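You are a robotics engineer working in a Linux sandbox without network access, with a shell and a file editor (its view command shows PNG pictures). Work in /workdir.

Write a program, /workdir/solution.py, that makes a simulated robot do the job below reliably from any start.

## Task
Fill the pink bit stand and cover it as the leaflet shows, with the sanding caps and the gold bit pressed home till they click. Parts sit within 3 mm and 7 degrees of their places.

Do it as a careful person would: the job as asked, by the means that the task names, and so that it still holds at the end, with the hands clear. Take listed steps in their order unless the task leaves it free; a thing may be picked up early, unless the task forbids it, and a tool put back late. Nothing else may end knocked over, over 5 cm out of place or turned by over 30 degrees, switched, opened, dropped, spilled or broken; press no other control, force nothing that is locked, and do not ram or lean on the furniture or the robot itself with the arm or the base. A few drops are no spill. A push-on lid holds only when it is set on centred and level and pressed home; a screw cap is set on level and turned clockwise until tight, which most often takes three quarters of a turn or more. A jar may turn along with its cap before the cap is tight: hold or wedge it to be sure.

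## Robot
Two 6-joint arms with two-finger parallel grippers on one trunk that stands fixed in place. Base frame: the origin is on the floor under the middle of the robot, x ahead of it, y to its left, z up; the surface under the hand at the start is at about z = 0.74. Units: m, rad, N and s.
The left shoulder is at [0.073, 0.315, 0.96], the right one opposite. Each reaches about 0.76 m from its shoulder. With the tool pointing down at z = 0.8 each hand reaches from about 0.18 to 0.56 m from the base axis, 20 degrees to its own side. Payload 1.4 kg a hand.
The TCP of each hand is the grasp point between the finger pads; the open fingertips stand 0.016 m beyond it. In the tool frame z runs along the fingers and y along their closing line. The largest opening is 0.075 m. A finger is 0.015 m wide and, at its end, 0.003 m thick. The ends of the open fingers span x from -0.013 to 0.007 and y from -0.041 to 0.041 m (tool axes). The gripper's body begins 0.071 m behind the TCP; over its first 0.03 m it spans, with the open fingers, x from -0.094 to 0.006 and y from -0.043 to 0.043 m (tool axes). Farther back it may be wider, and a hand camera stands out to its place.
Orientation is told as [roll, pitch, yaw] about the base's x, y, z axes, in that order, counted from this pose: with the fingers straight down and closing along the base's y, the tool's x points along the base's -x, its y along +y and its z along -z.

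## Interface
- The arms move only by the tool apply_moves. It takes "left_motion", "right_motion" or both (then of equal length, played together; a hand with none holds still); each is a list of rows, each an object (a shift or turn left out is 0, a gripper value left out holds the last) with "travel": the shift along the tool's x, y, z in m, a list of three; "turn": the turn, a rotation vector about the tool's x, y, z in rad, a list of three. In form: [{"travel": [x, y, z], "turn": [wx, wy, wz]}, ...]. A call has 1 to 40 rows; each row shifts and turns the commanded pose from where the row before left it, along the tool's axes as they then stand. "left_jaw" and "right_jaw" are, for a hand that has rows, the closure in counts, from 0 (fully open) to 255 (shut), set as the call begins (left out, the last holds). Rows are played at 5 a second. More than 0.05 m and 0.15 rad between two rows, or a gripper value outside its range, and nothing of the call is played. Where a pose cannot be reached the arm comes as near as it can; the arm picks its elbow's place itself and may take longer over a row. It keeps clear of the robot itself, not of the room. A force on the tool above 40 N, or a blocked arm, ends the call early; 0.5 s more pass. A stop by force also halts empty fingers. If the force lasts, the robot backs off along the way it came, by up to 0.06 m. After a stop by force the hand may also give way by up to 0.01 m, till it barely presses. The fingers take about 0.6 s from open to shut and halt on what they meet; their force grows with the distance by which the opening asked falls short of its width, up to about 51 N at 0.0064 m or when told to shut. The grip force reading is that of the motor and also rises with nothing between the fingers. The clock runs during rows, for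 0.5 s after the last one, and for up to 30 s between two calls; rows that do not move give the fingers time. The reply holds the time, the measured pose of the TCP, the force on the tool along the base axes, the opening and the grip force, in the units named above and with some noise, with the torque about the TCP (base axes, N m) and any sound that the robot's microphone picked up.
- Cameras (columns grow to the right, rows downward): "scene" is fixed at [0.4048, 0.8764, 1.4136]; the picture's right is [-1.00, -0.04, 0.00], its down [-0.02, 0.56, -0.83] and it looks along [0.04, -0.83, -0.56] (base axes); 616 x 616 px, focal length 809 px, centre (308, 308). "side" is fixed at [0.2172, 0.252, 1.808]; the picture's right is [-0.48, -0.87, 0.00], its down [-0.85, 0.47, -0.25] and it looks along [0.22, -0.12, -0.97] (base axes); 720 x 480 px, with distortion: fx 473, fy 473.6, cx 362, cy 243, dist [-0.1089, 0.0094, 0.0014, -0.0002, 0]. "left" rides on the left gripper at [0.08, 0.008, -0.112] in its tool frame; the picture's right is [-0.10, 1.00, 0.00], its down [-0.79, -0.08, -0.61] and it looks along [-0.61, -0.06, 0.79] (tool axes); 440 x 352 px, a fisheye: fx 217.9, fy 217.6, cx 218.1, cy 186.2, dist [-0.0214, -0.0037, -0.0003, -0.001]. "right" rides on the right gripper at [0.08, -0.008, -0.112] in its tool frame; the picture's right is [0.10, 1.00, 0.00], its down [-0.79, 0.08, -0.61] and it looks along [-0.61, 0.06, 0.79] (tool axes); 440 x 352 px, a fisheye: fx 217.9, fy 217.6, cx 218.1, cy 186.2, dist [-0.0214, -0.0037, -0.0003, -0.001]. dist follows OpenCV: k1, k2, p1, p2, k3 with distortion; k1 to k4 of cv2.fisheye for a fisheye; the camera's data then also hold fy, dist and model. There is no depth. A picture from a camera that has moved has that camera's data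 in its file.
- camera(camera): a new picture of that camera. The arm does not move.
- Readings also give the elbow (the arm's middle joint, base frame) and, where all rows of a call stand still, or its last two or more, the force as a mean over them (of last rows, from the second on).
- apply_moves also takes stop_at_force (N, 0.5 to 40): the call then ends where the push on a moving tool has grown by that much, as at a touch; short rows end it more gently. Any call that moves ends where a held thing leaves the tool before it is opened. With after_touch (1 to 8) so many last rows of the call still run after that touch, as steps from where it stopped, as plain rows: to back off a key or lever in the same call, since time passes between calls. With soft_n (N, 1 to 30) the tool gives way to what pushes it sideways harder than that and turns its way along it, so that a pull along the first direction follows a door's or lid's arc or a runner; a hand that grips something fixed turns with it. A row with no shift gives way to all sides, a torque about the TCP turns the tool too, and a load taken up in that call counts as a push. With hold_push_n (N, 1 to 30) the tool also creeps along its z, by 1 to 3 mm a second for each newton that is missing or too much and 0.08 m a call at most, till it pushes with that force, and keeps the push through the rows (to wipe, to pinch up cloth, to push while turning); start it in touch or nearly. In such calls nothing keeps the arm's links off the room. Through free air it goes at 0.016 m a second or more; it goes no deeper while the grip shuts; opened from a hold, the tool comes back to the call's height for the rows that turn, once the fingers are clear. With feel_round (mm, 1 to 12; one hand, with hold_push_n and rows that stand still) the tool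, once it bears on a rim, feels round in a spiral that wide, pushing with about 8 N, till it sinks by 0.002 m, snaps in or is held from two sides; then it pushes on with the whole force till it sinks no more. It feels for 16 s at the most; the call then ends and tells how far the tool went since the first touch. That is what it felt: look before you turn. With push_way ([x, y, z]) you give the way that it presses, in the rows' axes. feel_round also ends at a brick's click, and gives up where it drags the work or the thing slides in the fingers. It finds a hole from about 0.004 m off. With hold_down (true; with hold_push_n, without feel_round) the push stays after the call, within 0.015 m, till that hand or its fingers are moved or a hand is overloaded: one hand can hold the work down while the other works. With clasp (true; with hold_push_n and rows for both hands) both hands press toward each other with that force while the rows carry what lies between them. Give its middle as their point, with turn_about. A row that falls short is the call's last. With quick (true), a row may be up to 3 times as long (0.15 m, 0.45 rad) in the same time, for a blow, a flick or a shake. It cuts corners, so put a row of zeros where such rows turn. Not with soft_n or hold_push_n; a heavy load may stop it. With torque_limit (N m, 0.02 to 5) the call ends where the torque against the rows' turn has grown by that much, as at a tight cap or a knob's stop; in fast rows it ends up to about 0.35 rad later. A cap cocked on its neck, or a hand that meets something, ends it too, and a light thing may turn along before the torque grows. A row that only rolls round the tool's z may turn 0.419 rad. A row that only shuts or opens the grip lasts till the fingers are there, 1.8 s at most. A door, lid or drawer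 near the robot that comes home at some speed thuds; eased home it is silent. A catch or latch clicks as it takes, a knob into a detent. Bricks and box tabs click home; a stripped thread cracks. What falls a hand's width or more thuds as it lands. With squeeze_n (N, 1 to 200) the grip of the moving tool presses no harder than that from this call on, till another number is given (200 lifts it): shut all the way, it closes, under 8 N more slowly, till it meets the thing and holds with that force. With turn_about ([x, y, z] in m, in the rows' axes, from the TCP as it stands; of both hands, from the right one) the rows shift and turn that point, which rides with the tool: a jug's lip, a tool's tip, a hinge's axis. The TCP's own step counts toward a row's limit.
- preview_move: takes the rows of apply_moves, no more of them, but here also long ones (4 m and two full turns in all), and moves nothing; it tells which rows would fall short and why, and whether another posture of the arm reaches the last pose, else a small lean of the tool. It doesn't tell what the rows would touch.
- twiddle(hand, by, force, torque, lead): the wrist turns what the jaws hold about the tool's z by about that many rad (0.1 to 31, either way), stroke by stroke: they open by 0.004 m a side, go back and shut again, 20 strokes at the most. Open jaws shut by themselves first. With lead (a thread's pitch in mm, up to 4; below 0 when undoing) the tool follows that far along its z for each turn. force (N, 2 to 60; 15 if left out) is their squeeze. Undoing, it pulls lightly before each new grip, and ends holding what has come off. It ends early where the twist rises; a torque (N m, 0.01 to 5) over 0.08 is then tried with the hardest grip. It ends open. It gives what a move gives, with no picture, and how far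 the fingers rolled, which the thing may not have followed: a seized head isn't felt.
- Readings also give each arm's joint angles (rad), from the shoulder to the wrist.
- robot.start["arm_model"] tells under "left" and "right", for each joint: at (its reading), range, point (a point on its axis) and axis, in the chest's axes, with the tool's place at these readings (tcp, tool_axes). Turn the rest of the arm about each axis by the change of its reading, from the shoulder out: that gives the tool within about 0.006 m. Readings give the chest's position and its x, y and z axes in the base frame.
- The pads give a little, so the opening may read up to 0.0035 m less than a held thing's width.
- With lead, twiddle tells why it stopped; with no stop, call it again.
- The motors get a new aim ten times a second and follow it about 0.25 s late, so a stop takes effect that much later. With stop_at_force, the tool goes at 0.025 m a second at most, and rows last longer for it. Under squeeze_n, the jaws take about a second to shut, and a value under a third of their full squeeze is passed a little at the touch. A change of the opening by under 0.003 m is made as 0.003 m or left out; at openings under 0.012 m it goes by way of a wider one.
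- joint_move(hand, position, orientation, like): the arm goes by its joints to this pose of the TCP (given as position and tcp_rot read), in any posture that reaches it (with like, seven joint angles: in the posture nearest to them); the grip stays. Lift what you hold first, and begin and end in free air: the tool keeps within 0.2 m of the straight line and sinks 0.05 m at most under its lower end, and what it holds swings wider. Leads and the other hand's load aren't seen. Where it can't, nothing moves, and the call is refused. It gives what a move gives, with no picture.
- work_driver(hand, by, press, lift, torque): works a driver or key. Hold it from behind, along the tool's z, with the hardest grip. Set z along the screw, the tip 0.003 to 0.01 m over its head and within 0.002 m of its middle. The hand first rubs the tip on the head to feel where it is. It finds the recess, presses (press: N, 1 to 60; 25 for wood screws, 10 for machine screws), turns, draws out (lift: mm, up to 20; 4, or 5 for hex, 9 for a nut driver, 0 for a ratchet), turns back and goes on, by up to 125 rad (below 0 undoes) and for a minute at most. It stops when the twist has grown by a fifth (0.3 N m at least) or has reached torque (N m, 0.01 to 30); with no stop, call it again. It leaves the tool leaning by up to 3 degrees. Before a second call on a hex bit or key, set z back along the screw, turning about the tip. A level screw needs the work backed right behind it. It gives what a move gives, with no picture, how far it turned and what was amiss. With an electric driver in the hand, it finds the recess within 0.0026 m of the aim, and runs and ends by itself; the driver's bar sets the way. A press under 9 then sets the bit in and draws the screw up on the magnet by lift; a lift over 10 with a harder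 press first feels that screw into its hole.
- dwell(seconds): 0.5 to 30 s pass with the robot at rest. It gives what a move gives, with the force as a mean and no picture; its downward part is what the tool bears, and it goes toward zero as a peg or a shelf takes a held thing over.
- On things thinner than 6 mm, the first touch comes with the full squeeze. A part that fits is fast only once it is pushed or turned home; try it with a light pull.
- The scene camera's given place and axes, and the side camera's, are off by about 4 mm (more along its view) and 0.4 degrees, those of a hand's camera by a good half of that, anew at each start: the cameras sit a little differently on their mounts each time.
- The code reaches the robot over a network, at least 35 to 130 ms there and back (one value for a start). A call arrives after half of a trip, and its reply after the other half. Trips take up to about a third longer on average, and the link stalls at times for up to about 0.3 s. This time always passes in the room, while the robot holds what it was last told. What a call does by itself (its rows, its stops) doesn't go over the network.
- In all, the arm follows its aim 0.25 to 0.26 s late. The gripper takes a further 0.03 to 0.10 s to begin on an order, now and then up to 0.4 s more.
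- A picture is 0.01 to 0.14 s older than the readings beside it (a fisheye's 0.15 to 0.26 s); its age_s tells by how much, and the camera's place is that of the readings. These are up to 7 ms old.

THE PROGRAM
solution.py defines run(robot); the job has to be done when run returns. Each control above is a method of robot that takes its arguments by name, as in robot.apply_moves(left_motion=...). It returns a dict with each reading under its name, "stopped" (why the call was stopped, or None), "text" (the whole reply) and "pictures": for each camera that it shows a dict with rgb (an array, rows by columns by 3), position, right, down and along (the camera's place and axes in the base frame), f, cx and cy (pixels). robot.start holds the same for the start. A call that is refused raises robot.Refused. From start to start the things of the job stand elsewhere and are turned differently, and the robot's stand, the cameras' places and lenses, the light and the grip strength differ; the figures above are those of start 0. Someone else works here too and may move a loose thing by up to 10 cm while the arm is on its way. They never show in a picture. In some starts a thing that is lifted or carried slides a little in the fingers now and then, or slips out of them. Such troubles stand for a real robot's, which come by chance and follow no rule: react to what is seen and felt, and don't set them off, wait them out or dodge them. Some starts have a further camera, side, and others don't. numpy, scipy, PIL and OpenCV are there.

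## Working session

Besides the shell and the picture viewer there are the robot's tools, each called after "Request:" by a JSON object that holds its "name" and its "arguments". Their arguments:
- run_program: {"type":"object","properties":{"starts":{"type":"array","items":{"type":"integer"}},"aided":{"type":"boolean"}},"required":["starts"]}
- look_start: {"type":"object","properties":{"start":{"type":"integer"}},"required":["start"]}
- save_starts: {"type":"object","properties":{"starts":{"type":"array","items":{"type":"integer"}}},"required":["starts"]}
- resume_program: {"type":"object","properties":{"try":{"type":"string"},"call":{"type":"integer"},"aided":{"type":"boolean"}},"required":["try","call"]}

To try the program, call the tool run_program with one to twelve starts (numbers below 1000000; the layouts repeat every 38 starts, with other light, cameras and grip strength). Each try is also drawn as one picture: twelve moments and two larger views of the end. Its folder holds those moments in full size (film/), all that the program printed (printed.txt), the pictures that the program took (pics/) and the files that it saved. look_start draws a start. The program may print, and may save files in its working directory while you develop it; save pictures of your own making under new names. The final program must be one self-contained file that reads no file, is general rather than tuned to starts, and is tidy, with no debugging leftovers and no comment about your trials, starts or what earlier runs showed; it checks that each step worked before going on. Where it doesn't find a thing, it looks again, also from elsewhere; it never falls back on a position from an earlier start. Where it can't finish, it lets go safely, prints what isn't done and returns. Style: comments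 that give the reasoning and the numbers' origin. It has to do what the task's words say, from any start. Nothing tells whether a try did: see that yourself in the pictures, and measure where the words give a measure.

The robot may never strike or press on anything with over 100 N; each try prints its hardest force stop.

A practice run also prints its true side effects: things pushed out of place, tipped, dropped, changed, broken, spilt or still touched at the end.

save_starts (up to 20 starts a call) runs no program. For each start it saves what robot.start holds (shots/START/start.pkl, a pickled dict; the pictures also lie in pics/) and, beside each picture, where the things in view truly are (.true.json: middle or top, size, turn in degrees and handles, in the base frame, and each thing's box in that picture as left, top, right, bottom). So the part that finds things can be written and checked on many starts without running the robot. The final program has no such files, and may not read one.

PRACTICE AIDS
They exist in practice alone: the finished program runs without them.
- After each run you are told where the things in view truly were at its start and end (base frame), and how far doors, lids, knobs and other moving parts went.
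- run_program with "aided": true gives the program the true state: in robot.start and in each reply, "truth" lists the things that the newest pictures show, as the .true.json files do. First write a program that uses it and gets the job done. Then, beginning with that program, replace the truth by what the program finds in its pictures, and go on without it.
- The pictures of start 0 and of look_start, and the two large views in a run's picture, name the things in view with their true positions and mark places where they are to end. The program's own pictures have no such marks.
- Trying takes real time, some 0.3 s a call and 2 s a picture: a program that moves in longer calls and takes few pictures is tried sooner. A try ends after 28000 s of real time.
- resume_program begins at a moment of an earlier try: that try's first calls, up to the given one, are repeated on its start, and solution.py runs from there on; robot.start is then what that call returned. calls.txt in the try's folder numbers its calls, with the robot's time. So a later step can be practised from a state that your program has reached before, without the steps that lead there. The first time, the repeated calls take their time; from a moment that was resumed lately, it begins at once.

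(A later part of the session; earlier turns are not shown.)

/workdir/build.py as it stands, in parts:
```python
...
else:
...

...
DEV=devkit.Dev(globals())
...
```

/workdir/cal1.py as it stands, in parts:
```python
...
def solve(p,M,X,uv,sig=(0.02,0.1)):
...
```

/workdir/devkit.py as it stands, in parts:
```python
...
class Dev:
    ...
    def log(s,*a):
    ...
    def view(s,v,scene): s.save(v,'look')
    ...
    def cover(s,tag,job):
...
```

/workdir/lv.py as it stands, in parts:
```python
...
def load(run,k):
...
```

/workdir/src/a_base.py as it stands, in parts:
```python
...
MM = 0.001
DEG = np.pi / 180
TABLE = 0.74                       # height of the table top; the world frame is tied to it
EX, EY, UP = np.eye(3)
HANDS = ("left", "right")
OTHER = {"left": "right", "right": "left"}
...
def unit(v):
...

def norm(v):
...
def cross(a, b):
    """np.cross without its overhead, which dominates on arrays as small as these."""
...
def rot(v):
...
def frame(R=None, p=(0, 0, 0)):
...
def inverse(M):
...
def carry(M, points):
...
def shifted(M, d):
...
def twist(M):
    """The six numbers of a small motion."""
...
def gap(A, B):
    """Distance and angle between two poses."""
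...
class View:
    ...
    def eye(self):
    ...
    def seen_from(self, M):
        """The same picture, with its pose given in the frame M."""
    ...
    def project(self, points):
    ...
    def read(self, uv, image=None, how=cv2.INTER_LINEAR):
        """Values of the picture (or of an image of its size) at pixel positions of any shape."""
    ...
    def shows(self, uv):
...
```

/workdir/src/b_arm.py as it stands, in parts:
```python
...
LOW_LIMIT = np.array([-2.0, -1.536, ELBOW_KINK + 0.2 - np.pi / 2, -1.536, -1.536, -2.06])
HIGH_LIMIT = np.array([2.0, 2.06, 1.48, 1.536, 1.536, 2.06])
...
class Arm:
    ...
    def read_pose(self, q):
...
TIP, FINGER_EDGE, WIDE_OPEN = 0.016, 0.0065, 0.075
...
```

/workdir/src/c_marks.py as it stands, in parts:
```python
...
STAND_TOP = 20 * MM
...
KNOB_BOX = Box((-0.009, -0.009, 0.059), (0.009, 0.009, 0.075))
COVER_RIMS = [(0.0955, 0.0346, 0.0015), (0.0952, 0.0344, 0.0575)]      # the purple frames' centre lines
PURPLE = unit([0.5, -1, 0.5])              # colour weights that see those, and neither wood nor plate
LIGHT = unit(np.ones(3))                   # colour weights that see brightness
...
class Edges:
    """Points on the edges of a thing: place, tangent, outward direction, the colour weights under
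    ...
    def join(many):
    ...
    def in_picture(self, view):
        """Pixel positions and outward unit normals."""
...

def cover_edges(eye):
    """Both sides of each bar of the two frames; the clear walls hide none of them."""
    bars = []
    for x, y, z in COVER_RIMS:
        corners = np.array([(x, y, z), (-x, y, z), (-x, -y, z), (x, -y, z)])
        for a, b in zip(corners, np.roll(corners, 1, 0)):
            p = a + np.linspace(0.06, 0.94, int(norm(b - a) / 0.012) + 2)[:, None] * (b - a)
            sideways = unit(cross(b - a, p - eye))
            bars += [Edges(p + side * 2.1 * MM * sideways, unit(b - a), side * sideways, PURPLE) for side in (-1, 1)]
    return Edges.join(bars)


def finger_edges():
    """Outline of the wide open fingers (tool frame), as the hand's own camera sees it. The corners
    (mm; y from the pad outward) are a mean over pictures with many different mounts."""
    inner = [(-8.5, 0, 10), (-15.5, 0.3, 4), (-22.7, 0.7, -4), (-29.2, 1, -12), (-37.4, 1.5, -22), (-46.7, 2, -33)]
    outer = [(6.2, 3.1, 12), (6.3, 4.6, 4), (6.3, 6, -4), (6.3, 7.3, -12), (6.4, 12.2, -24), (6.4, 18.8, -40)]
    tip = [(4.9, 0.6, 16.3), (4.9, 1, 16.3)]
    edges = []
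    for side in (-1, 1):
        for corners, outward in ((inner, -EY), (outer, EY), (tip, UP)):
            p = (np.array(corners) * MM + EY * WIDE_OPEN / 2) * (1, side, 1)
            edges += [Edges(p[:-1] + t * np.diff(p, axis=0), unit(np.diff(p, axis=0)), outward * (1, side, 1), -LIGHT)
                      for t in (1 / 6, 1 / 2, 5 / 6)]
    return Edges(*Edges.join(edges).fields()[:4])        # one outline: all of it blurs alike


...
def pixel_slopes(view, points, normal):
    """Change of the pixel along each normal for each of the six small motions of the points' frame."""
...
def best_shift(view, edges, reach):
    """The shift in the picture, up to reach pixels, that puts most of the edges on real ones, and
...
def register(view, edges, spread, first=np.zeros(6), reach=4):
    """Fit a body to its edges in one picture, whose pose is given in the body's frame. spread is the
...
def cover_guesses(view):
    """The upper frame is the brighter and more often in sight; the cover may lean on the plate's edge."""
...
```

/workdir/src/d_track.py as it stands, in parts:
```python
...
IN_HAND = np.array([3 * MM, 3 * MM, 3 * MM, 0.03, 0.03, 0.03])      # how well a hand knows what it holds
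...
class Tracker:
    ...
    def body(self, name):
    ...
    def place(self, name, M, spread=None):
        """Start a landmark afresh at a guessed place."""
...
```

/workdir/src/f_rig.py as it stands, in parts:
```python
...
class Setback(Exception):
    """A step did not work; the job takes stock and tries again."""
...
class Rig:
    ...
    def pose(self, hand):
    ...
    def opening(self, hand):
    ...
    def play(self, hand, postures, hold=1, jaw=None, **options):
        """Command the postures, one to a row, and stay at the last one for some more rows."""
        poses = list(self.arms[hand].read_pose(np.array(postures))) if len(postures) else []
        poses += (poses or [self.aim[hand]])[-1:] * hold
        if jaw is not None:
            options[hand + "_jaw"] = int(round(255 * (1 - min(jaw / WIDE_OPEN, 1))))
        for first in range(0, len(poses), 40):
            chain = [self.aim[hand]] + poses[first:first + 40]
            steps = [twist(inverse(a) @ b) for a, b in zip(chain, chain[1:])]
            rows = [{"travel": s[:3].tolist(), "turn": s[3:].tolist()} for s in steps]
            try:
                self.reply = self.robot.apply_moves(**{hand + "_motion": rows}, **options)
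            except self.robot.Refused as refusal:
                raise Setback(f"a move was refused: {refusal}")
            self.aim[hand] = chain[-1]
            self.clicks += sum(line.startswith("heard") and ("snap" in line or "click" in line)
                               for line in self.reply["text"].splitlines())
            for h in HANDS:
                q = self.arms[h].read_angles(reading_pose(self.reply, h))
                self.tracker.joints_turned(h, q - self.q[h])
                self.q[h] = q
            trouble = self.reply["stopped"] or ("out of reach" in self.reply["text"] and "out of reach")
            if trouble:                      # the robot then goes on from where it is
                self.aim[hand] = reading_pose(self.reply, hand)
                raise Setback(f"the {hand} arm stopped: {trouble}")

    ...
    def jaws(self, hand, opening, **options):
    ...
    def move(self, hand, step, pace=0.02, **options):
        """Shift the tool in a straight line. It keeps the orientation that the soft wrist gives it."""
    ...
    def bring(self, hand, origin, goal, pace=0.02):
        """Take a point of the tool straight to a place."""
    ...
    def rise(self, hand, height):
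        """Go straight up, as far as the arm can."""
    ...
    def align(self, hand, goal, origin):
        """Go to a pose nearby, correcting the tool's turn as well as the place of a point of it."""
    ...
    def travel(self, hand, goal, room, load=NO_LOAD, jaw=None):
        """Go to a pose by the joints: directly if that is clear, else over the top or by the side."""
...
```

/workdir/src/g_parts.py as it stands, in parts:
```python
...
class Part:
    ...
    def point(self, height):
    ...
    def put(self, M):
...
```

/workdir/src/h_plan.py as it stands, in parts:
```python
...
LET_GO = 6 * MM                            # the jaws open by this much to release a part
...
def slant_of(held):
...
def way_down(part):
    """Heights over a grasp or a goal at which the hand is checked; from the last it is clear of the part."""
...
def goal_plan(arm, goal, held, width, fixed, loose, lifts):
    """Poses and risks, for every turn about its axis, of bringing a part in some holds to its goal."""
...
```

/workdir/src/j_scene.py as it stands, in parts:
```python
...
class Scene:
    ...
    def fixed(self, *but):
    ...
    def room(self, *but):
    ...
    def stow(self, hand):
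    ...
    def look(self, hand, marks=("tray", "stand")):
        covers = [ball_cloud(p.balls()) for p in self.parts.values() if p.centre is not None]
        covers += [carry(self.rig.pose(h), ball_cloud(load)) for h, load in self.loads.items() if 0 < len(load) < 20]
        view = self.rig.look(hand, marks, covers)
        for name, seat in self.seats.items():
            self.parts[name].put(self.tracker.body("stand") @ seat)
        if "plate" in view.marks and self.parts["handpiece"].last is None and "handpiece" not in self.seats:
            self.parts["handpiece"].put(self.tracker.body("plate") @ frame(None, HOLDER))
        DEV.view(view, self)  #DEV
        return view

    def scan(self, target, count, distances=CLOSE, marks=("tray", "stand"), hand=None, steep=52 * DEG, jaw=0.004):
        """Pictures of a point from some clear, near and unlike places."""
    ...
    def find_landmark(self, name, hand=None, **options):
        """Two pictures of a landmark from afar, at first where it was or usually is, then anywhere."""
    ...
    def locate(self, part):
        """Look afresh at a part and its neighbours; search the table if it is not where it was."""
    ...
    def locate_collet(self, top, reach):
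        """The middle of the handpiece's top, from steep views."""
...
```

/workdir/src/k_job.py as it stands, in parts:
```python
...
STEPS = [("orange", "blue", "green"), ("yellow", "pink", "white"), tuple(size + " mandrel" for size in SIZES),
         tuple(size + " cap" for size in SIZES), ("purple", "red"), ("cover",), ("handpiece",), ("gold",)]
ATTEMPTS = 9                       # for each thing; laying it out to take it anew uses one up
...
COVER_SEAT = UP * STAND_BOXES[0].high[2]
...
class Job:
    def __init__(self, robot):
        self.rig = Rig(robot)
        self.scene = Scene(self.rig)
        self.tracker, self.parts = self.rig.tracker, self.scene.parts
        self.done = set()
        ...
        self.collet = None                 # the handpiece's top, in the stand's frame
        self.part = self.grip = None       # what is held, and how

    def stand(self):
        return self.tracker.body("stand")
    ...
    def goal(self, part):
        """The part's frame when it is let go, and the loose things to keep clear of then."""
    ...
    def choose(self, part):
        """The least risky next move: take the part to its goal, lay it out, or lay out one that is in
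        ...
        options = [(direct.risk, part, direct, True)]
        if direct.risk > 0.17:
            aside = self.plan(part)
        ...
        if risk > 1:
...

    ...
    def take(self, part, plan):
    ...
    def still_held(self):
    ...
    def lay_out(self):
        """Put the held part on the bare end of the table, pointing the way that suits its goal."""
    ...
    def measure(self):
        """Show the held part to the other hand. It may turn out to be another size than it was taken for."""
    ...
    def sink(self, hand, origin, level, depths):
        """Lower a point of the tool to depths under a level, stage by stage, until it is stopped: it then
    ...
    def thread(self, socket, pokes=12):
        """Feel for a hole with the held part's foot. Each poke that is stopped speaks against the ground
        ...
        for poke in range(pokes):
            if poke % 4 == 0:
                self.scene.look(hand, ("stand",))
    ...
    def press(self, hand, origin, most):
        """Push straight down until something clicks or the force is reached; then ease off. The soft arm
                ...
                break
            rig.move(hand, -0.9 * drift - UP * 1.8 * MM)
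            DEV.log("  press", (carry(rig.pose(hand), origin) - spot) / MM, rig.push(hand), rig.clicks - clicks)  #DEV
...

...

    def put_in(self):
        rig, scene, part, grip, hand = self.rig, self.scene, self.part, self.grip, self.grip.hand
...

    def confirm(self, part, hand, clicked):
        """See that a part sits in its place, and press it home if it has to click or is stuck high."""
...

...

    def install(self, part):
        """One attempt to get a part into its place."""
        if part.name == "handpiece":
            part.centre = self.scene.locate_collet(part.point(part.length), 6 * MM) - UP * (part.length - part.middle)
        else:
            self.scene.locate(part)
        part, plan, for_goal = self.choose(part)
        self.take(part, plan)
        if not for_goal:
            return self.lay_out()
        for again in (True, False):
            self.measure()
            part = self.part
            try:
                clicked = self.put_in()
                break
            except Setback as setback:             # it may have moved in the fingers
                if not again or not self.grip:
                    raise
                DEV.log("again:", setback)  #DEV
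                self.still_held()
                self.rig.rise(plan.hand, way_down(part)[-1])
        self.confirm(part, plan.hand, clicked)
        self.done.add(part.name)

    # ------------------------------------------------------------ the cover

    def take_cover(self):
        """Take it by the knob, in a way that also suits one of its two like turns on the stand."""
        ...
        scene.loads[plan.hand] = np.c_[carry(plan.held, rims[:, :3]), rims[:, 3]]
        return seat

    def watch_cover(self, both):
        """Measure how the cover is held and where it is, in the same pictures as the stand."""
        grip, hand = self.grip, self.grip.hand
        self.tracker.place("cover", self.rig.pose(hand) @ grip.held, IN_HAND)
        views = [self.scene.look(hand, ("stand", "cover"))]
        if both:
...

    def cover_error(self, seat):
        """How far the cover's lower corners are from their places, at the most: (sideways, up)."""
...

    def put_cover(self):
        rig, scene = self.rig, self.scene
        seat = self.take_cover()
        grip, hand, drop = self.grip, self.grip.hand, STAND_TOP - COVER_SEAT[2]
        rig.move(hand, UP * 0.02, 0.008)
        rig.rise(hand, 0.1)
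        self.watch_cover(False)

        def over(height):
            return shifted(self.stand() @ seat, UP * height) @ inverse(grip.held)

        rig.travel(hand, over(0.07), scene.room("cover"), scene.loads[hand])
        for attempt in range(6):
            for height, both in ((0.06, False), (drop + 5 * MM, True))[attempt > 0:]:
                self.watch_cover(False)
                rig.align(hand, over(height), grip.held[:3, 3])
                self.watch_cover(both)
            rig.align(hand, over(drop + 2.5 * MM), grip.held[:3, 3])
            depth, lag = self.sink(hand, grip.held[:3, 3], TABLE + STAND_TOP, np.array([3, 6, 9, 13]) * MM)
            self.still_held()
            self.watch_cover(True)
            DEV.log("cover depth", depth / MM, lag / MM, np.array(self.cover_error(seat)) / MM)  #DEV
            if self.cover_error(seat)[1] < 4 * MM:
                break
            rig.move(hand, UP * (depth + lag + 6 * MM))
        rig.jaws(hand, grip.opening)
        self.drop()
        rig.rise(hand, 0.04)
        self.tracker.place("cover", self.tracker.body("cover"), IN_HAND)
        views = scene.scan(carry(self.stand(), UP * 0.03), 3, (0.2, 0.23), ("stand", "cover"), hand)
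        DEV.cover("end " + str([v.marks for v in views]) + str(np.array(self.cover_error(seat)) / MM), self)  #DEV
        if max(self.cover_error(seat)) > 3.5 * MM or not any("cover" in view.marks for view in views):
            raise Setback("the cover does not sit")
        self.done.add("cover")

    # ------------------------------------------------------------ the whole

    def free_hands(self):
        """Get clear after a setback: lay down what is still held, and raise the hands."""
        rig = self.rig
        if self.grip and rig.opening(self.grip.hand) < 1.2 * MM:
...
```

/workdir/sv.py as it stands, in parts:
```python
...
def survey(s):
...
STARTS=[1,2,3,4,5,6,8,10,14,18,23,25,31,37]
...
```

View /workdir/start0/pics/000_scene.png

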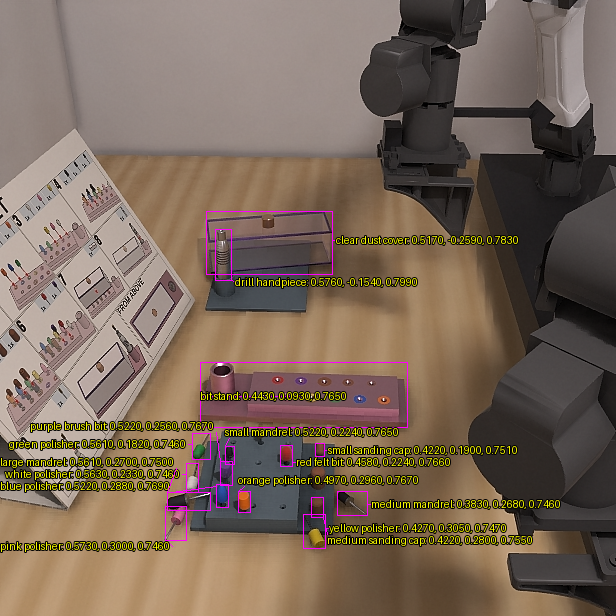

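```bash
cd /workdir; cat lv.py; ls runs | grep 019; grep -n "cover\|\[v" runs/019_start2/log.txt | sed -n 14,70p | cut -c1-170
```

```text
"""load dev views: python lv.py RUN cols ids... [cover]"""
import sys,pickle,glob; sys.path.insert(0,'/workdir/src')
from k_job import *
from sv import show,sheet,crop
np.set_printoptions(precision=1,suppress=True,linewidth=170)
def load(run,k):
    d=pickle.load(open(f'/workdir/runs/{run}/views/{k:03d}.pkl','rb')); v=View.__new__(View); v.__dict__.update(d)
    v.raw=cv2.imdecode(d['raw'],-1); v.free=cv2.imdecode(d['free'],-1); v.rgb=v.raw.astype(np.float32)*v.gain.astype(np.float32); return v
def dots(im,uv,c=(0,255,0),s=1):
    for p in uv: cv2.circle(im,tuple(int(round(x*s+(s-1)/2)) for x in p),0,c,-1)
if __name__=='__main__':
    ims=[]; ov=[a for a in sys.argv[3:] if a in LANDMARKS]
    for k in [int(a) for a in sys.argv[3:] if a.isdigit()]:
        v=load(sys.argv[1],k); im=show(v,False)
        for n in ov:
            if n in v.bodies and v.tag!='gauge': L=v.seen_from(v.bodies[n]); dots(im,L.project(LANDMARKS[n][0](L.eye).point))
        cv2.putText(im,f'{k} {v.tag} '+''.join(m[0] for m in v.marks),(5,340),0,0.6,(0,255,255),2); ims.append(im)
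    sheet(ims,int(sys.argv[2]))
019_start0
019_start1
019_start2
019_start3
14:  [v14 look l ts call 32]
15:  [v15 look l ts call 34]
16:  [v16 look l ts call 36]
32:===== cover 1 t 87.7
33:  [v17 look r c call 39]
34:  [v18 look r c call 41]
35:  [v19 look r tspc call 43]
36:  [v20 look r pc call 45]
37:  cover found [444.9, -349.6, 746.1] err [ 0.7 -1.9  1.6] yaw 0.4 tilt 3.3/3
38:cover plan right 0.05 [0.26, 0.27, -0.93] y in cover [0.17, 0.98, 0.0]
39:  [v21 look r tspc call 47]
40:  cover hover [445.0, -349.7, 746.0] err [ 0.9 -2.   1.4] yaw 0.4 tilt 3.3/3
42:  [v22 look r s call 57]
43:  cover watch [['stand']] [443.8, -349.2, 865.9] err [-2.  -2.6  2.4] yaw 0.1 tilt 2.9/3
44:  [v23 look r s call 59]
45:  cover watch [['stand']] [478.1, -15.5, 819.7] err [-3.6 -1.2 -0.8] yaw 0.3 tilt 0.2/0
46:  [v24 look r s call 65]
47:  cover watch [['stand']] [478.9, -13.0, 806.3] err [-4.7  0.4 -0.2] yaw -0.1 tilt 0.1/0
48:  [v25 look r s call 66]
49:  cover watch [['stand']] [478.9, -13.0, 806.3] err [-4.7  0.4 -0.2] yaw -0.1 tilt 0.1/0
50:  [v26 look r s call 72]
51:  [v27 look l s call 74]
52:  cover watch [['stand'], ['stand']] [480.9, -12.0, 765.6] err [-2.7 -1.8 -0.9] yaw -0.1 tilt 0.1/0
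53:  [v28 look r  call 84]
54:  [v29 look l  call 86]
55:  cover watch [[], []] [480.0, -12.8, 751.1] err [-2.7 -0.4 -1.4] yaw -0.1 tilt 0.1/2
56:cover depth 8.86 4.14 [0.6 3.3]
57:  [v30 look r s call 91]
58:  [v31 look r s call 93]
59:  [v32 look r s call 95]
60:  cover end [['stand'], ['stand'], ['stand']][0.6 3.3] [480.0, -12.8, 751.1] err [-1.7 -0.4  1.6] yaw -0.1 tilt 0.1/0
61:!!!!! SETBACK the cover does not sit
62:===== cover 2 t 185.7
63:  [v33 look r tsc call 97]
64:  [v34 look r ts call 99]
65:  [v35 look r tsp call 101]
66:  [v36 look r ts call 103]
67:  cover found [483.1, -16.0, 750.7] err [-0.3 -1.4  1.1] yaw 0.0 tilt 4.3/0
68:cover plan right 0.03 [0.4, 0.18, -0.9] y in cover [0.17, 0.98, 0.0]
69:  [v37 look r tsp call 105]
70:!!!!! SETBACK the cover is no longer where it was
71:===== cover 3 t 202.8
72:  [v38 look r ts call 107]
73:  [v39 look r ts call 109]
74:  [v40 look r tsc call 111]
75:  [v41 look r ts call 113]
76:  [v42 look r tsp call 115]
77:  [v43 look r t call 117]
78:  cover found [483.2, -15.8, 751.2] err [-0.2 -1.4  1.6] yaw -0.0 tilt 4.1/0
79:cover plan right 0.03 [0.4, 0.18, -0.9] y in cover [0.17, 0.98, 0.0]
80:  [v44 look r tsp call 119]
81:!!!!! SETBACK the cover is no longer where it was
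82:===== cover 4 t 230.3
83:  [v45 look r tsc call 121]
84:  [v46 look r ts call 123]
85:  [v47 look r tsp call 125]
86:  [v48 look r t call 127]
```

```bash
cd /workdir; cat sv.py; python lv.py 019_start2 3 22 24 26 27 29 30 31 32 37
```

```text
import sys,pickle,glob; sys.path.insert(0,'/workdir/src')
from f_rig import *
np.set_printoptions(precision=2,suppress=True,linewidth=170)
def survey(s):
    V,truth,T=pickle.load(open(sorted(glob.glob(f'/workdir/runs/*_start{s}/survey.pkl'))[-1],'rb'))
    for v in V: v.rgb=v.raw.astype(np.float32)*v.gain.astype(np.float32)
    return V,truth,T
def show(v,mask=True):
    im=np.clip(v.rgb*1.15,0,255)[...,::-1].astype(np.uint8).copy()
    if mask: cv2.drawContours(im,cv2.findContours(v.free,cv2.RETR_LIST,cv2.CHAIN_APPROX_NONE)[0],-1,(0,255,0),1)
    return im
def sheet(ims,cols,out='view/a.png',scale=1):
    ims=list(ims)
    while len(ims)%cols: ims.append(ims[0]*0)
    cv2.imwrite(out,cv2.resize(np.vstack([np.hstack(ims[i:i+cols]) for i in range(0,len(ims),cols)]),None,fx=scale,fy=scale,interpolation=cv2.INTER_CUBIC))
if __name__=='__main__':
    V,truth,T=survey(sys.argv[1]); sheet([show(v) for v in V[1:]],4)
STARTS=[1,2,3,4,5,6,8,10,14,18,23,25,31,37]
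def key(n): return n.replace(' polisher','').replace(' brush bit','').replace(' felt bit','').replace('sanding ','').replace('drill ','').replace('clear dust ','').replace('bit ','')
def truth_world(truth,T):
    """truth in the tracker's world, tied by the tray"""
    sm=truth['small mandrel']; yaw=(sm['yaw']+90)*DEG
    Tt=flat_frame(*sm['centre'][:2],yaw)@frame(None,(-0.032,0.016,0)); X=T.body('tray')@inverse(Tt)
    out={}
    for n,t in truth.items():
        y=(t['yaw']+90)*DEG; tl=t['tilt']*DEG
        out[key(n)]=(carry(X,t['centre']),X[:3,:3]@np.array([np.cos(y)*np.sin(tl),np.sin(y)*np.sin(tl),np.cos(tl)]),t)
    return out,X
def crop(v,p,half,size=120):
    c=v.project(p); s=size/(2*half*v.scale(p))
    return cv2.warpAffine(np.clip(255*(v.rgb[...,::-1]/230)**0.8,0,255).astype(np.uint8),np.array([[s,0,size/2-s*c[0]],[0,s,size/2-s*c[1]]]),(size,size),flags=cv2.INTER_CUBIC),(lambda X:((v.project(X)-c)*s+size/2))
```

View /workdir/view/a.png

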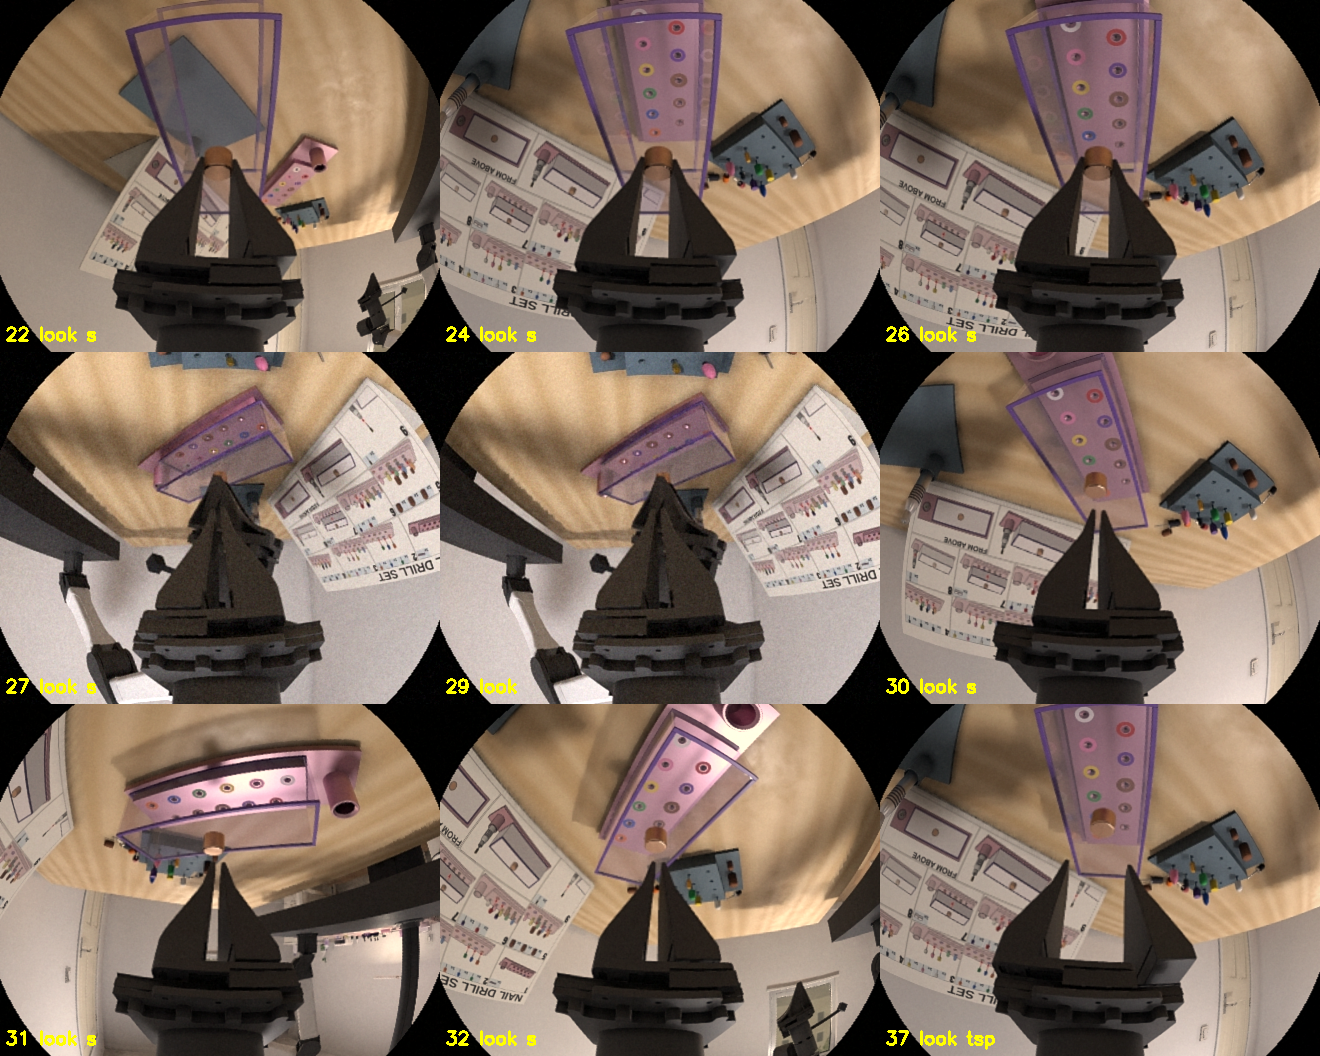

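```bash
cd /workdir; cat > cov1.py <<'E'
from lv import *
import re
def edges_for(eye,W,rims,hw=1.9):
    bars=[]
    for x,y,z in rims:
        corners=np.array([(x,y,z),(-x,y,z),(-x,-y,z),(x,-y,z)])
        for a,b in zip(corners,np.roll(corners,1,0)):
            p=a+np.linspace(0.06,0.94,int(norm(b-a)/0.006)+2)[:,None]*(b-a)
            sideways=unit(cross(b-a,p-eye)); half=1.5*MM*np.abs(sideways).sum(1,keepdims=True)
            bars+=[Edges(p+side*half*sideways,unit(b-a),side*sideways,W) for side in (-1,1)]
    return Edges.join(bars)
def fit(v,M,W,rims):
    local=v.seen_from(M); e=edges_for(local.eye,W,rims); S=np.diag(IN_HAND**2)
    uv,n=e.in_picture(local); seen=local.shows(uv); J=pixel_slopes(local,e.point[seen],n[seen])
    shift,_=best_shift(local,e,20); first=np.linalg.solve(np.linalg.inv(S)+J.T@J/4,J.T@n[seen]@shift/4)
    m,sp,ag=register(local,e,S,first,9); seen=local.shows(local.project(carry(m,e.point)))
    return M@m,ag/seen.sum(),sp,twist(m)@np.linalg.solve(S,twist(m))
if __name__=='__main__':
  run=sys.argv[1]
  for k in map(int,sys.argv[2:]):
    v=load(run,k); out=[]
    for W in [(0.5,-1,0.5),(-0.1,-0.65,0.75),(-0.4,-0.8,0.45)]:
        M,share,sp,sur=fit(v,v.bodies['cover'],unit(W),COVER_RIMS[1:])
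        t=twist(inverse(v.poses['right'])@M) if k<29 else twist(inverse(v.bodies['stand']@frame(None,COVER_SEAT))@M@(frame(rot(UP*np.pi)) if (v.bodies['stand'][:3,0]@M[:3,0])<0 else np.eye(4)))
        out.append(f'{share:.2f} s{sur:.0f} {t[:3]/MM} {t[3:]/DEG}')
    print(k,' | '.join(out), (np.sqrt(np.diag(sp))/np.array([MM]*3+[DEG]*3)))
E
python cov1.py 019_start2 22 23 24 26 27 28 29 30 31 32 33 34 35 36 37
```

```text
22 0.68 s0 [24.3 -0.3 75.7] [ -14.1 -159.6    2. ] | 0.88 s0 [24.6 -0.2 75.8] [ -14.1 -159.5    2.2] | 0.95 s0 [24.7 -0.2 76. ] [ -14.1 -159.5    2.4] [0.3 0.7 0.4 0.8 0.2 0.1]
23 0.69 s1 [24.4  0.  75.7] [ -14.1 -159.6    2.3] | 0.96 s1 [24.5 -0.2 76. ] [ -14.1 -159.6    2.2] | 0.93 s1 [24.6 -0.3 76.2] [ -14.1 -159.6    2.1] [0.3 0.7 0.4 0.8 0.2 0.1]
24 0.70 s1 [24.3  0.1 75.6] [ -14.1 -159.6    2.5] | 0.95 s1 [24.4 -0.  75.9] [ -14.1 -159.6    2.4] | 0.93 s1 [24.6 -0.3 76.2] [ -14.  -159.6    2.2] [0.3 0.7 0.4 0.8 0.2 0.1]
26 0.69 s1 [24.4  0.  75.7] [ -14.1 -159.6    2.3] | 0.94 s1 [24.5 -0.2 76. ] [ -14.1 -159.6    2.2] | 0.95 s1 [24.6 -0.1 76.2] [ -14.  -159.6    2.4] [0.3 0.7 0.4 0.8 0.2 0.1]
27 0.49 s2 [23.9  0.3 76. ] [ -14.  -159.6    2.3] | 0.80 s2 [24.   0.2 76.2] [ -13.7 -159.6    2.7] | 0.82 s2 [24.3  0.5 76.1] [ -12.6 -159.5    3.5] [0.9 1.5 1.  0.5 0.3 0.4]
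28 0.43 s1 [26.5 -0.1 75. ] [ -13.8 -157.9    2.4] | 0.87 s1 [26.7 -0.4 75.1] [ -13.8 -157.8    2. ] | 0.99 s1 [26.7 -0.5 75.2] [ -13.7 -157.9    2. ] [0.3 0.7 0.4 0.7 0.1 0.1]
29 0.41 s2 [-2.3  0.6  3.1] [-0.3 -2.  -0.1] | 0.82 s2 [-2.4  0.9  2.6] [-0.3 -1.8 -0. ] | 0.95 s2 [-2.6  1.1  2.7] [ 0.  -1.7 -0.1] [0.9 1.5 1.1 0.5 0.3 0.4]
30 0.73 s0 [-0.5  0.5  1.5] [-0.   0.2  0.1] | 0.99 s0 [-0.3  0.7  1.2] [0.1 0.1 0.1] | 0.99 s1 [-0.1  0.8  0.9] [0.2 0.1 0.1] [0.5 0.7 0.6 0.6 0.2 0.1]
31 0.56 s1 [-0.7  0.8  1.5] [ 0.9  0.1 -0.3] | 0.80 s1 [-0.7  1.5  1.2] [-0.1  0.4 -0.2] | 0.85 s1 [-0.3  2.9  1. ] [ 0.3 -0.2  0.4] [0.4 1.1 0.5 0.4 0.2 0.3]
32 0.64 s1 [-1.3  0.   0.4] [-0.3  0.7 -0.2] | 0.99 s1 [-0.7  0.6  0.6] [0.  0.3 0.1] | 0.94 s1 [0.2 1.5 0.9] [ 0.5 -0.1  0.1] [0.6 0.7 0.6 0.5 0.3 0.1]
33 0.77 s1 [0.  3.2 1.5] [ 2.6 -0.2  0.1] | 1.00 s2 [0.  2.8 1.1] [ 2.1 -0.3  0.1] | 0.91 s2 [0.6 2.9 1.5] [ 1.8 -0.6  0.2] [0.5 1.  0.7 1.  0.3 0.1]
34 0.80 s7 [-0.6  0.5  1.3] [0.2 0.4 0.3] | 0.97 s7 [-0.6  0.7  1. ] [0.1 0.4 0.3] | 0.99 s7 [-0.4  0.7  0.8] [0.1 0.1 0.1] [0.4 0.8 0.5 0.4 0.2 0.2]
35 0.87 s7 [-0.7  0.8  1.3] [0.2 0.3 0.3] | 0.99 s7 [-0.7  0.9  1. ] [0.1 0.3 0.3] | 0.99 s7 [-0.6  1.2  0.6] [0.2 0.2 0.2] [0.3 0.7 0.5 0.4 0.2 0.2]
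36 0.61 s7 [-0.7  0.9  0.8] [ 0.2  0.5 -0.2] | 0.96 s9 [-0.7  0.7  0.4] [-0.1  0.6 -0.1] | 0.86 s6 [-0.   1.8  0.6] [ 0.4  0.1 -0. ] [0.4 0.7 0.6 0.5 0.3 0.1]
37 0.71 s3 [-0.3  2.3  1.2] [ 1.7  0.2 -0. ] | 0.95 s4 [-0.2  1.8  1.1] [ 1.2  0.  -0.1] | 0.96 s4 [-0.4  1.9  0.6] [ 1.1  0.1 -0.1] [0.5 0.7 0.5 0.7 0.2 0.1]
```

```bash
cd /workdir; python - <<'E'
import re
def sub(f,a,b,n=1):
    t=open('src/'+f).read(); assert t.count(a)>=1,(f,a); open('src/'+f,'w').write(t.replace(a,b) if n==0 else t.replace(a,b,n))
t=open('src/c_marks.py').read()
a=t.index('def cover_edges'); b=t.index('def finger_edges')
t=t[:a]+'''def cover_edges(eye):
    """Both sides of each bar of the upper frame. The lower one hardly shows against the stand."""
    bars, corners = [], COVER_RIM * np.array([(1, 1, 1), (-1, 1, 1), (-1, -1, 1), (1, -1, 1)])
    for a, b in zip(corners, np.roll(corners, 1, 0)):
        p = a + np.linspace(0.06, 0.94, int(norm(b - a) / 0.006) + 2)[:, None] * (b - a)
        sideways = unit(cross(b - a, p - eye))
        half = 1.5 * MM * np.abs(sideways).sum(1, keepdims=True)       # a bar is 3 mm square
        bars += [Edges(p + side * half * sideways, unit(b - a), side * sideways, PURPLE) for side in (-1, 1)]
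    return Edges.join(bars)


'''+t[b:]
open('src/c_marks.py','w').write(t)
sub('c_marks.py','''COVER_RIMS = [(0.0955, 0.0346, 0.0015), (0.0952, 0.0344, 0.0575)]      # the purple frames' centre lines
PURPLE = unit([0.5, -1, 0.5])              # colour weights that see those, and neither wood nor plate''','''COVER_RIM = np.array([0.0952, 0.0344, 0.058])      # a corner of the purple upper frame's centre line
PURPLE = unit([-0.1, -0.65, 0.75])         # colour weights that see it against wood, plate and stand''')
E
cat > cov2.py <<'E'
from lv import *
import c_marks
from sv import survey,STARTS
for s in STARTS:
    V,truth,T=survey(s)
    if 'cover' not in T.anchor: print(s,'no'); continue
    C=T.body('cover'); out=[]
    for v in V:
        if v.camera!='right' or not v.shows(v.project(carry(C,UP*0.06))): continue
        r=[]
        for W in [(0.5,-1,0.5),(-0.1,-0.65,0.75)]:
            c_marks.PURPLE=unit(W); g=cover_guesses(v); r.append('%3.0f'%(norm((g[0][:2,3]-C[:2,3]))/MM) if g else '  -')
        out.append('/'.join(r))
    print(s,*out)
E
python cov2.py
```

```text
1 no
2 no
3 no
4 no
5 no
6 no
8 no
10 no
14 no
18 no
23 no
25 no
31 no
37 no
```

```bash
cd /workdir; cat > cov2.py <<'E'
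from lv import *
import c_marks,os
for run in sorted(os.listdir('runs')):
    if run<'016' or not os.path.exists(f'runs/{run}/views/010.pkl'): continue
    try: C=load(run,10).bodies['cover']
    except Exception: continue
    out=[]
    for k in range(5,11):
        v=load(run,k)
        if v.camera!='right' or not v.shows(v.project(carry(C,UP*0.06))): continue
        r=[]
        for W in [(0.5,-1,0.5),(-0.1,-0.65,0.75)]:
            c_marks.PURPLE=unit(W); g=cover_guesses(v); r.append('%.0f'%(norm((g[0][:2,3]-C[:2,3]))/MM) if g else '-')
        out.append('/'.join(r))
    print(run,*out)
E
python cov2.py
```

```text
019_start0 249/133 7/7 4/4 2/2 2/2
019_start2 286/109 3/2 4/4 4/2 3/3
019_start3 4/4 70/9 4/4 0/0 4/4 4/4
020_start13 8/8 4/1 3/3 3/3 4/1
020_start2 3/1 4/4 4/4 3/3
021_start13 8/8 5/2 5/2 5/5 5/5
021_start14 12/54 10/10 3/3 3/3
021_start2 1/1 1/1 9/1 1/1
022_start13 6/8 6/0 4/4 4/4 6/4
022_start14 7/7 7/7 7/7 3/3
022_start2 104/10 7/7 4/4 2/2
023_start13 3/3 3/3 3/3 3/3
023_start14 12/52 12/12 0/4 0/4 0/0
023_start2 5/5 5/5 4/4 3/3
026_start14 -/7 5/5 4/4 7/7 2/2
026_start2 2/2 5/2 2/2 5/2
026_start51 15/15 5/5 5/7 5/5 5/5
027_start5 3/3 3/3 14/3 3/3 3/3
027_start51 4/5 5/5 5/5 4/4 4/5
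```

```bash
cd /workdir; cat > ed.py <<'E'
def sub(f,a,b):
    t=open('/workdir/src/'+f).read(); assert t.count(a)==1,(f,t.count(a),a); open('/workdir/src/'+f,'w').write(t.replace(a,b))
def between(f,a,b,new):
    t=open('/workdir/src/'+f).read(); i=t.index(a); j=t.index(b,i) if b else len(t); open('/workdir/src/'+f,'w').write(t[:i]+new+t[j:])
E
python - <<'E'
from ed import *
sub('f_rig.py','''poses = list(self.arms[hand].read_pose(np.array(postures))) if len(postures) else []''','''poses = [self.arms[hand].read_pose(np.clip(q, LOW_LIMIT, HIGH_LIMIT)) for q in postures]''')
sub('j_scene.py','''            self.parts[name].put(self.tracker.body("stand") @ seat)
''','''            if name in self.parts:
                self.parts[name].put(self.tracker.body("stand") @ seat)
            else:
                self.tracker.place(name, self.tracker.body("stand") @ seat)
''')
between('k_job.py','    def put_in(self):','    def confirm(','''    def over_goal(self):
        """Carry the held part to just over its goal. The stand is looked at first from where nothing in
        it can be hit, as it may have been moved."""
        rig, scene, part, grip, hand = self.rig, self.scene, self.part, self.grip, self.grip.hand
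        for _ in range(3):
            stand, (goal, loose) = self.stand(), self.goal(part)
            poses, risks = goal_plan(rig.arms[hand], goal, grip.held, grip.width, scene.fixed(), loose, way_down(part))
            DEV.log("goal risk", risks.min().round(2), "slant", round(slant_of(grip.held) / DEG))  #DEV
            if risks.min() > 0.4:
                raise Setback("the " + part.name + " cannot be put in as it is held")
            over = shifted(poses[risks.argmin()], UP * (self.socket(part).let_go + 0.012))
            rig.travel(hand, shifted(over, UP * 0.028), scene.room(), scene.loads[hand])
            self.still_held()
            if not scene.look(hand, ("stand",)).marks:
                scene.find_landmark("stand", OTHER[hand])
                scene.stow(OTHER[hand])
            if gap(stand, self.stand())[0] < 5 * MM and gap(stand, self.stand())[1] < 3 * DEG:
                foot = grip.held[:3, 3]
                return rig.bring(hand, foot, carry(self.stand() @ inverse(stand) @ over, foot))
        raise Setback("the stand does not stay put")

    def put_in(self):
        rig, part, grip, hand = self.rig, self.part, self.grip, self.grip.hand
        socket, clicks = self.socket(part), rig.clicks
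        self.over_goal()
        self.thread(socket)
        if part.name == "gold" and rig.clicks == clicks:
            self.press(hand, grip.held[:3, 3], 30)
        rig.jaws(hand, grip.width + LET_GO)
        part.put(self.stand() @ socket.seat)
        self.drop()
        rig.rise(hand, way_down(part)[-1])
        return rig.clicks > clicks

''')
between('k_job.py','    def install(self','    # ------------------------------------------------------------ the cover','''    def install(self, part):
        """One attempt to get a part into its place."""
        steel = part.name == "handpiece"           # it mirrors the room, so its outline cannot be measured
        if steel:
            part.centre = self.scene.locate_collet(part.point(part.length), 6 * MM) - UP * (part.length - part.middle)
        else:
            self.scene.locate(part)
        part, plan, for_goal = self.choose(part)
        self.take(part, plan)
        if not for_goal:
            return self.lay_out()
        for left in range(3 if steel else 1, -1, -1):
            if not steel:
                self.measure()
            part = self.part
            try:
                clicked = self.put_in()
                break
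            except Setback as setback:             # it may have moved in the fingers
                if not left or not self.grip:
                    raise
                DEV.log("again:", setback)  #DEV
                self.still_held()
                self.rig.rise(plan.hand, way_down(part)[-1])
        self.confirm(part, plan.hand, clicked)
        self.done.add(part.name)

''')
sub('k_job.py','''        if direct.risk > 0.17:''','''        if direct.risk > 0.17 and part.name != "handpiece":''')
sub('k_job.py','''        return seat

    def watch_cover''','''        self.cover_seat = seat
        rig.move(plan.hand, UP * 0.02, 0.008)

    def watch_cover''')
sub('k_job.py','''        self.part = self.grip = None       # what is held, and how
''','''        self.part = self.grip = None       # what is held, and how
        self.cover_seat = None             # the one of its two like places that the held cover is to take
''')
between('k_job.py','    def put_cover(self):',None,'''    def put_cover(self):
        rig, scene = self.rig, self.scene
        if not self.grip:
            self.take_cover()
        grip, hand, seat, drop = self.grip, self.grip.hand, self.cover_seat, STAND_TOP - COVER_SEAT[2]

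        def over(height, aside=0):
            return self.stand() @ frame(None, (0, aside, height)) @ seat @ inverse(grip.held)

        rig.rise(hand, max(TABLE + 0.19 - rig.pose(hand)[2, 3], 0.01))
        self.watch_cover(False)
        rig.travel(hand, over(0.08), scene.room("cover"), scene.loads[hand])
        self.watch_cover(False)
        rig.align(hand, over(0.06), grip.held[:3, 3])
        self.watch_cover(False)
        # Pictures tell least well how it is rolled about its length, so further tries go to the sides.
        for aside in np.array([0, 0, 1.3, -1.3, 2.4, -2.4]) * MM:
            rig.align(hand, over(drop + 5 * MM, aside), grip.held[:3, 3])
            self.watch_cover(True)
            rig.align(hand, over(drop + 2.5 * MM, aside), grip.held[:3, 3])
            depth, lag = self.sink(hand, grip.held[:3, 3], TABLE + STAND_TOP, np.array([3, 6, 9, 13]) * MM)
            self.watch_cover(True)
            DEV.log("cover depth", depth / MM, lag / MM, np.array(self.cover_error(seat)) / MM)  #DEV
            if self.cover_error(seat)[1] < 8 * MM:         # it is round the block, and can only fall home
                break
            rig.move(hand, UP * (depth + lag + 6 * MM))
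        rig.jaws(hand, grip.opening)
        self.drop()
        rig.rise(hand, 0.04)
        self.tracker.place("cover", self.tracker.body("cover"), IN_HAND)
        views = scene.scan(carry(self.stand(), UP * 0.03), 3, (0.2, 0.23), ("stand", "cover"), hand)
        DEV.cover("end " + str([v.marks for v in views]) + str(np.array(self.cover_error(seat)) / MM), self)  #DEV
        if max(self.cover_error(seat)) > 3.5 * MM or not any("cover" in view.marks for view in views):
            raise Setback("the cover does not sit")
        scene.seats["cover"] = seat
        self.done.add("cover")

    # ------------------------------------------------------------ the whole

    def get_clear(self):
        """After a setback: raise the hands, and lay down a part that is still held."""
        rig = self.rig
        if self.grip and rig.opening(self.grip.hand) < 1.2 * MM:
            self.drop()
        for hand in HANDS:
            if rig.pose(hand)[2, 3] < TABLE + 0.1:
                rig.rise(hand, 0.04)
        if self.part:
            self.lay_out()

    def let_go(self):
        """The last resort: lower what is held until it rests on something, and open."""
        if self.grip:
            hand, level = self.grip.hand, self.rig.pose(self.grip.hand)[2, 3]
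            self.sink(hand, np.zeros(3), level, np.arange(0.004, level - TABLE - TIP, 0.004))
            self.rig.jaws(hand, self.rig.opening(hand) + 2 * LET_GO)
            self.drop()
            self.rig.rise(hand, 0.06)

    def attempt(self, action, *args):
        """Do something; returns whether it worked."""
        try:
            action(*args)
            return True
        except Setback as setback:
            print("Setback:", setback)
            DEV.log("!!!!! SETBACK", setback)  #DEV
            return False

    def persist(self, action, *args):
        return any(self.attempt(action, *args) for _ in range(3))

    def ready(self, name):
        """A cap needs its mandrel, and the gold bit the handpiece."""
        needs = "handpiece" if name == "gold" else name.replace("cap", "mandrel")
        return name not in self.done and (needs == name or needs in self.done)

    def hardship(self, name):
        """Upright parts go first, and those not yet found last: taking one away may bare another."""
        part = self.parts.get(name)
        return 1 if part is None or part.centre is None else 0.5 * (part.axis[2] < 0.8)

    def work(self):
        if not self.persist(self.scene.survey):
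            return
        for step in STEPS:
            spent = dict.fromkeys(step, 0)
            while todo := [name for name in step if self.ready(name) and spent[name] < ATTEMPTS]:
                name = min(todo, key=lambda name: spent[name] // 2 + self.hardship(name))
                spent[name] += 1
                DEV.log("=====", name, spent[name], "t", self.rig.reply["time_s"])  #DEV
                worked = self.attempt(self.put_cover) if name == "cover" else self.attempt(self.install, self.parts[name])
                if not worked and not self.persist(self.get_clear):
                    self.persist(self.let_go)
            self.persist(self.let_go)


def run(robot):
    job = Job(robot)
    DEV.job = job  #DEV
    job.work()
    for hand in HANDS:
        job.persist(job.scene.stow, hand)
    missing = [name for step in STEPS for name in step if name not in job.done]
    print("Not done: " + ", ".join(missing) if missing else "All is in its place.")
''')
sub('k_job.py','''        grip, hand = self.grip, self.grip.hand
        self.tracker.place(''','''        grip, hand = self.grip, self.grip.hand
        self.still_held()
        self.tracker.place(''')
sub('k_job.py','''            if poke % 4 == 0:''','''            if poke % 4 == 0:''')
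sub('k_job.py','''-0.9 * drift - UP * 1.8 * MM)''','''-0.9 * drift - UP * 2.2 * MM)''')
sub('j_scene.py','''        if "plate" in view.marks and self.parts["handpiece"].last is None''','''        if "plate" in view.marks and self.parts["handpiece"].last is None''')
E
python build.py dev
```

```text
2586 lines
```

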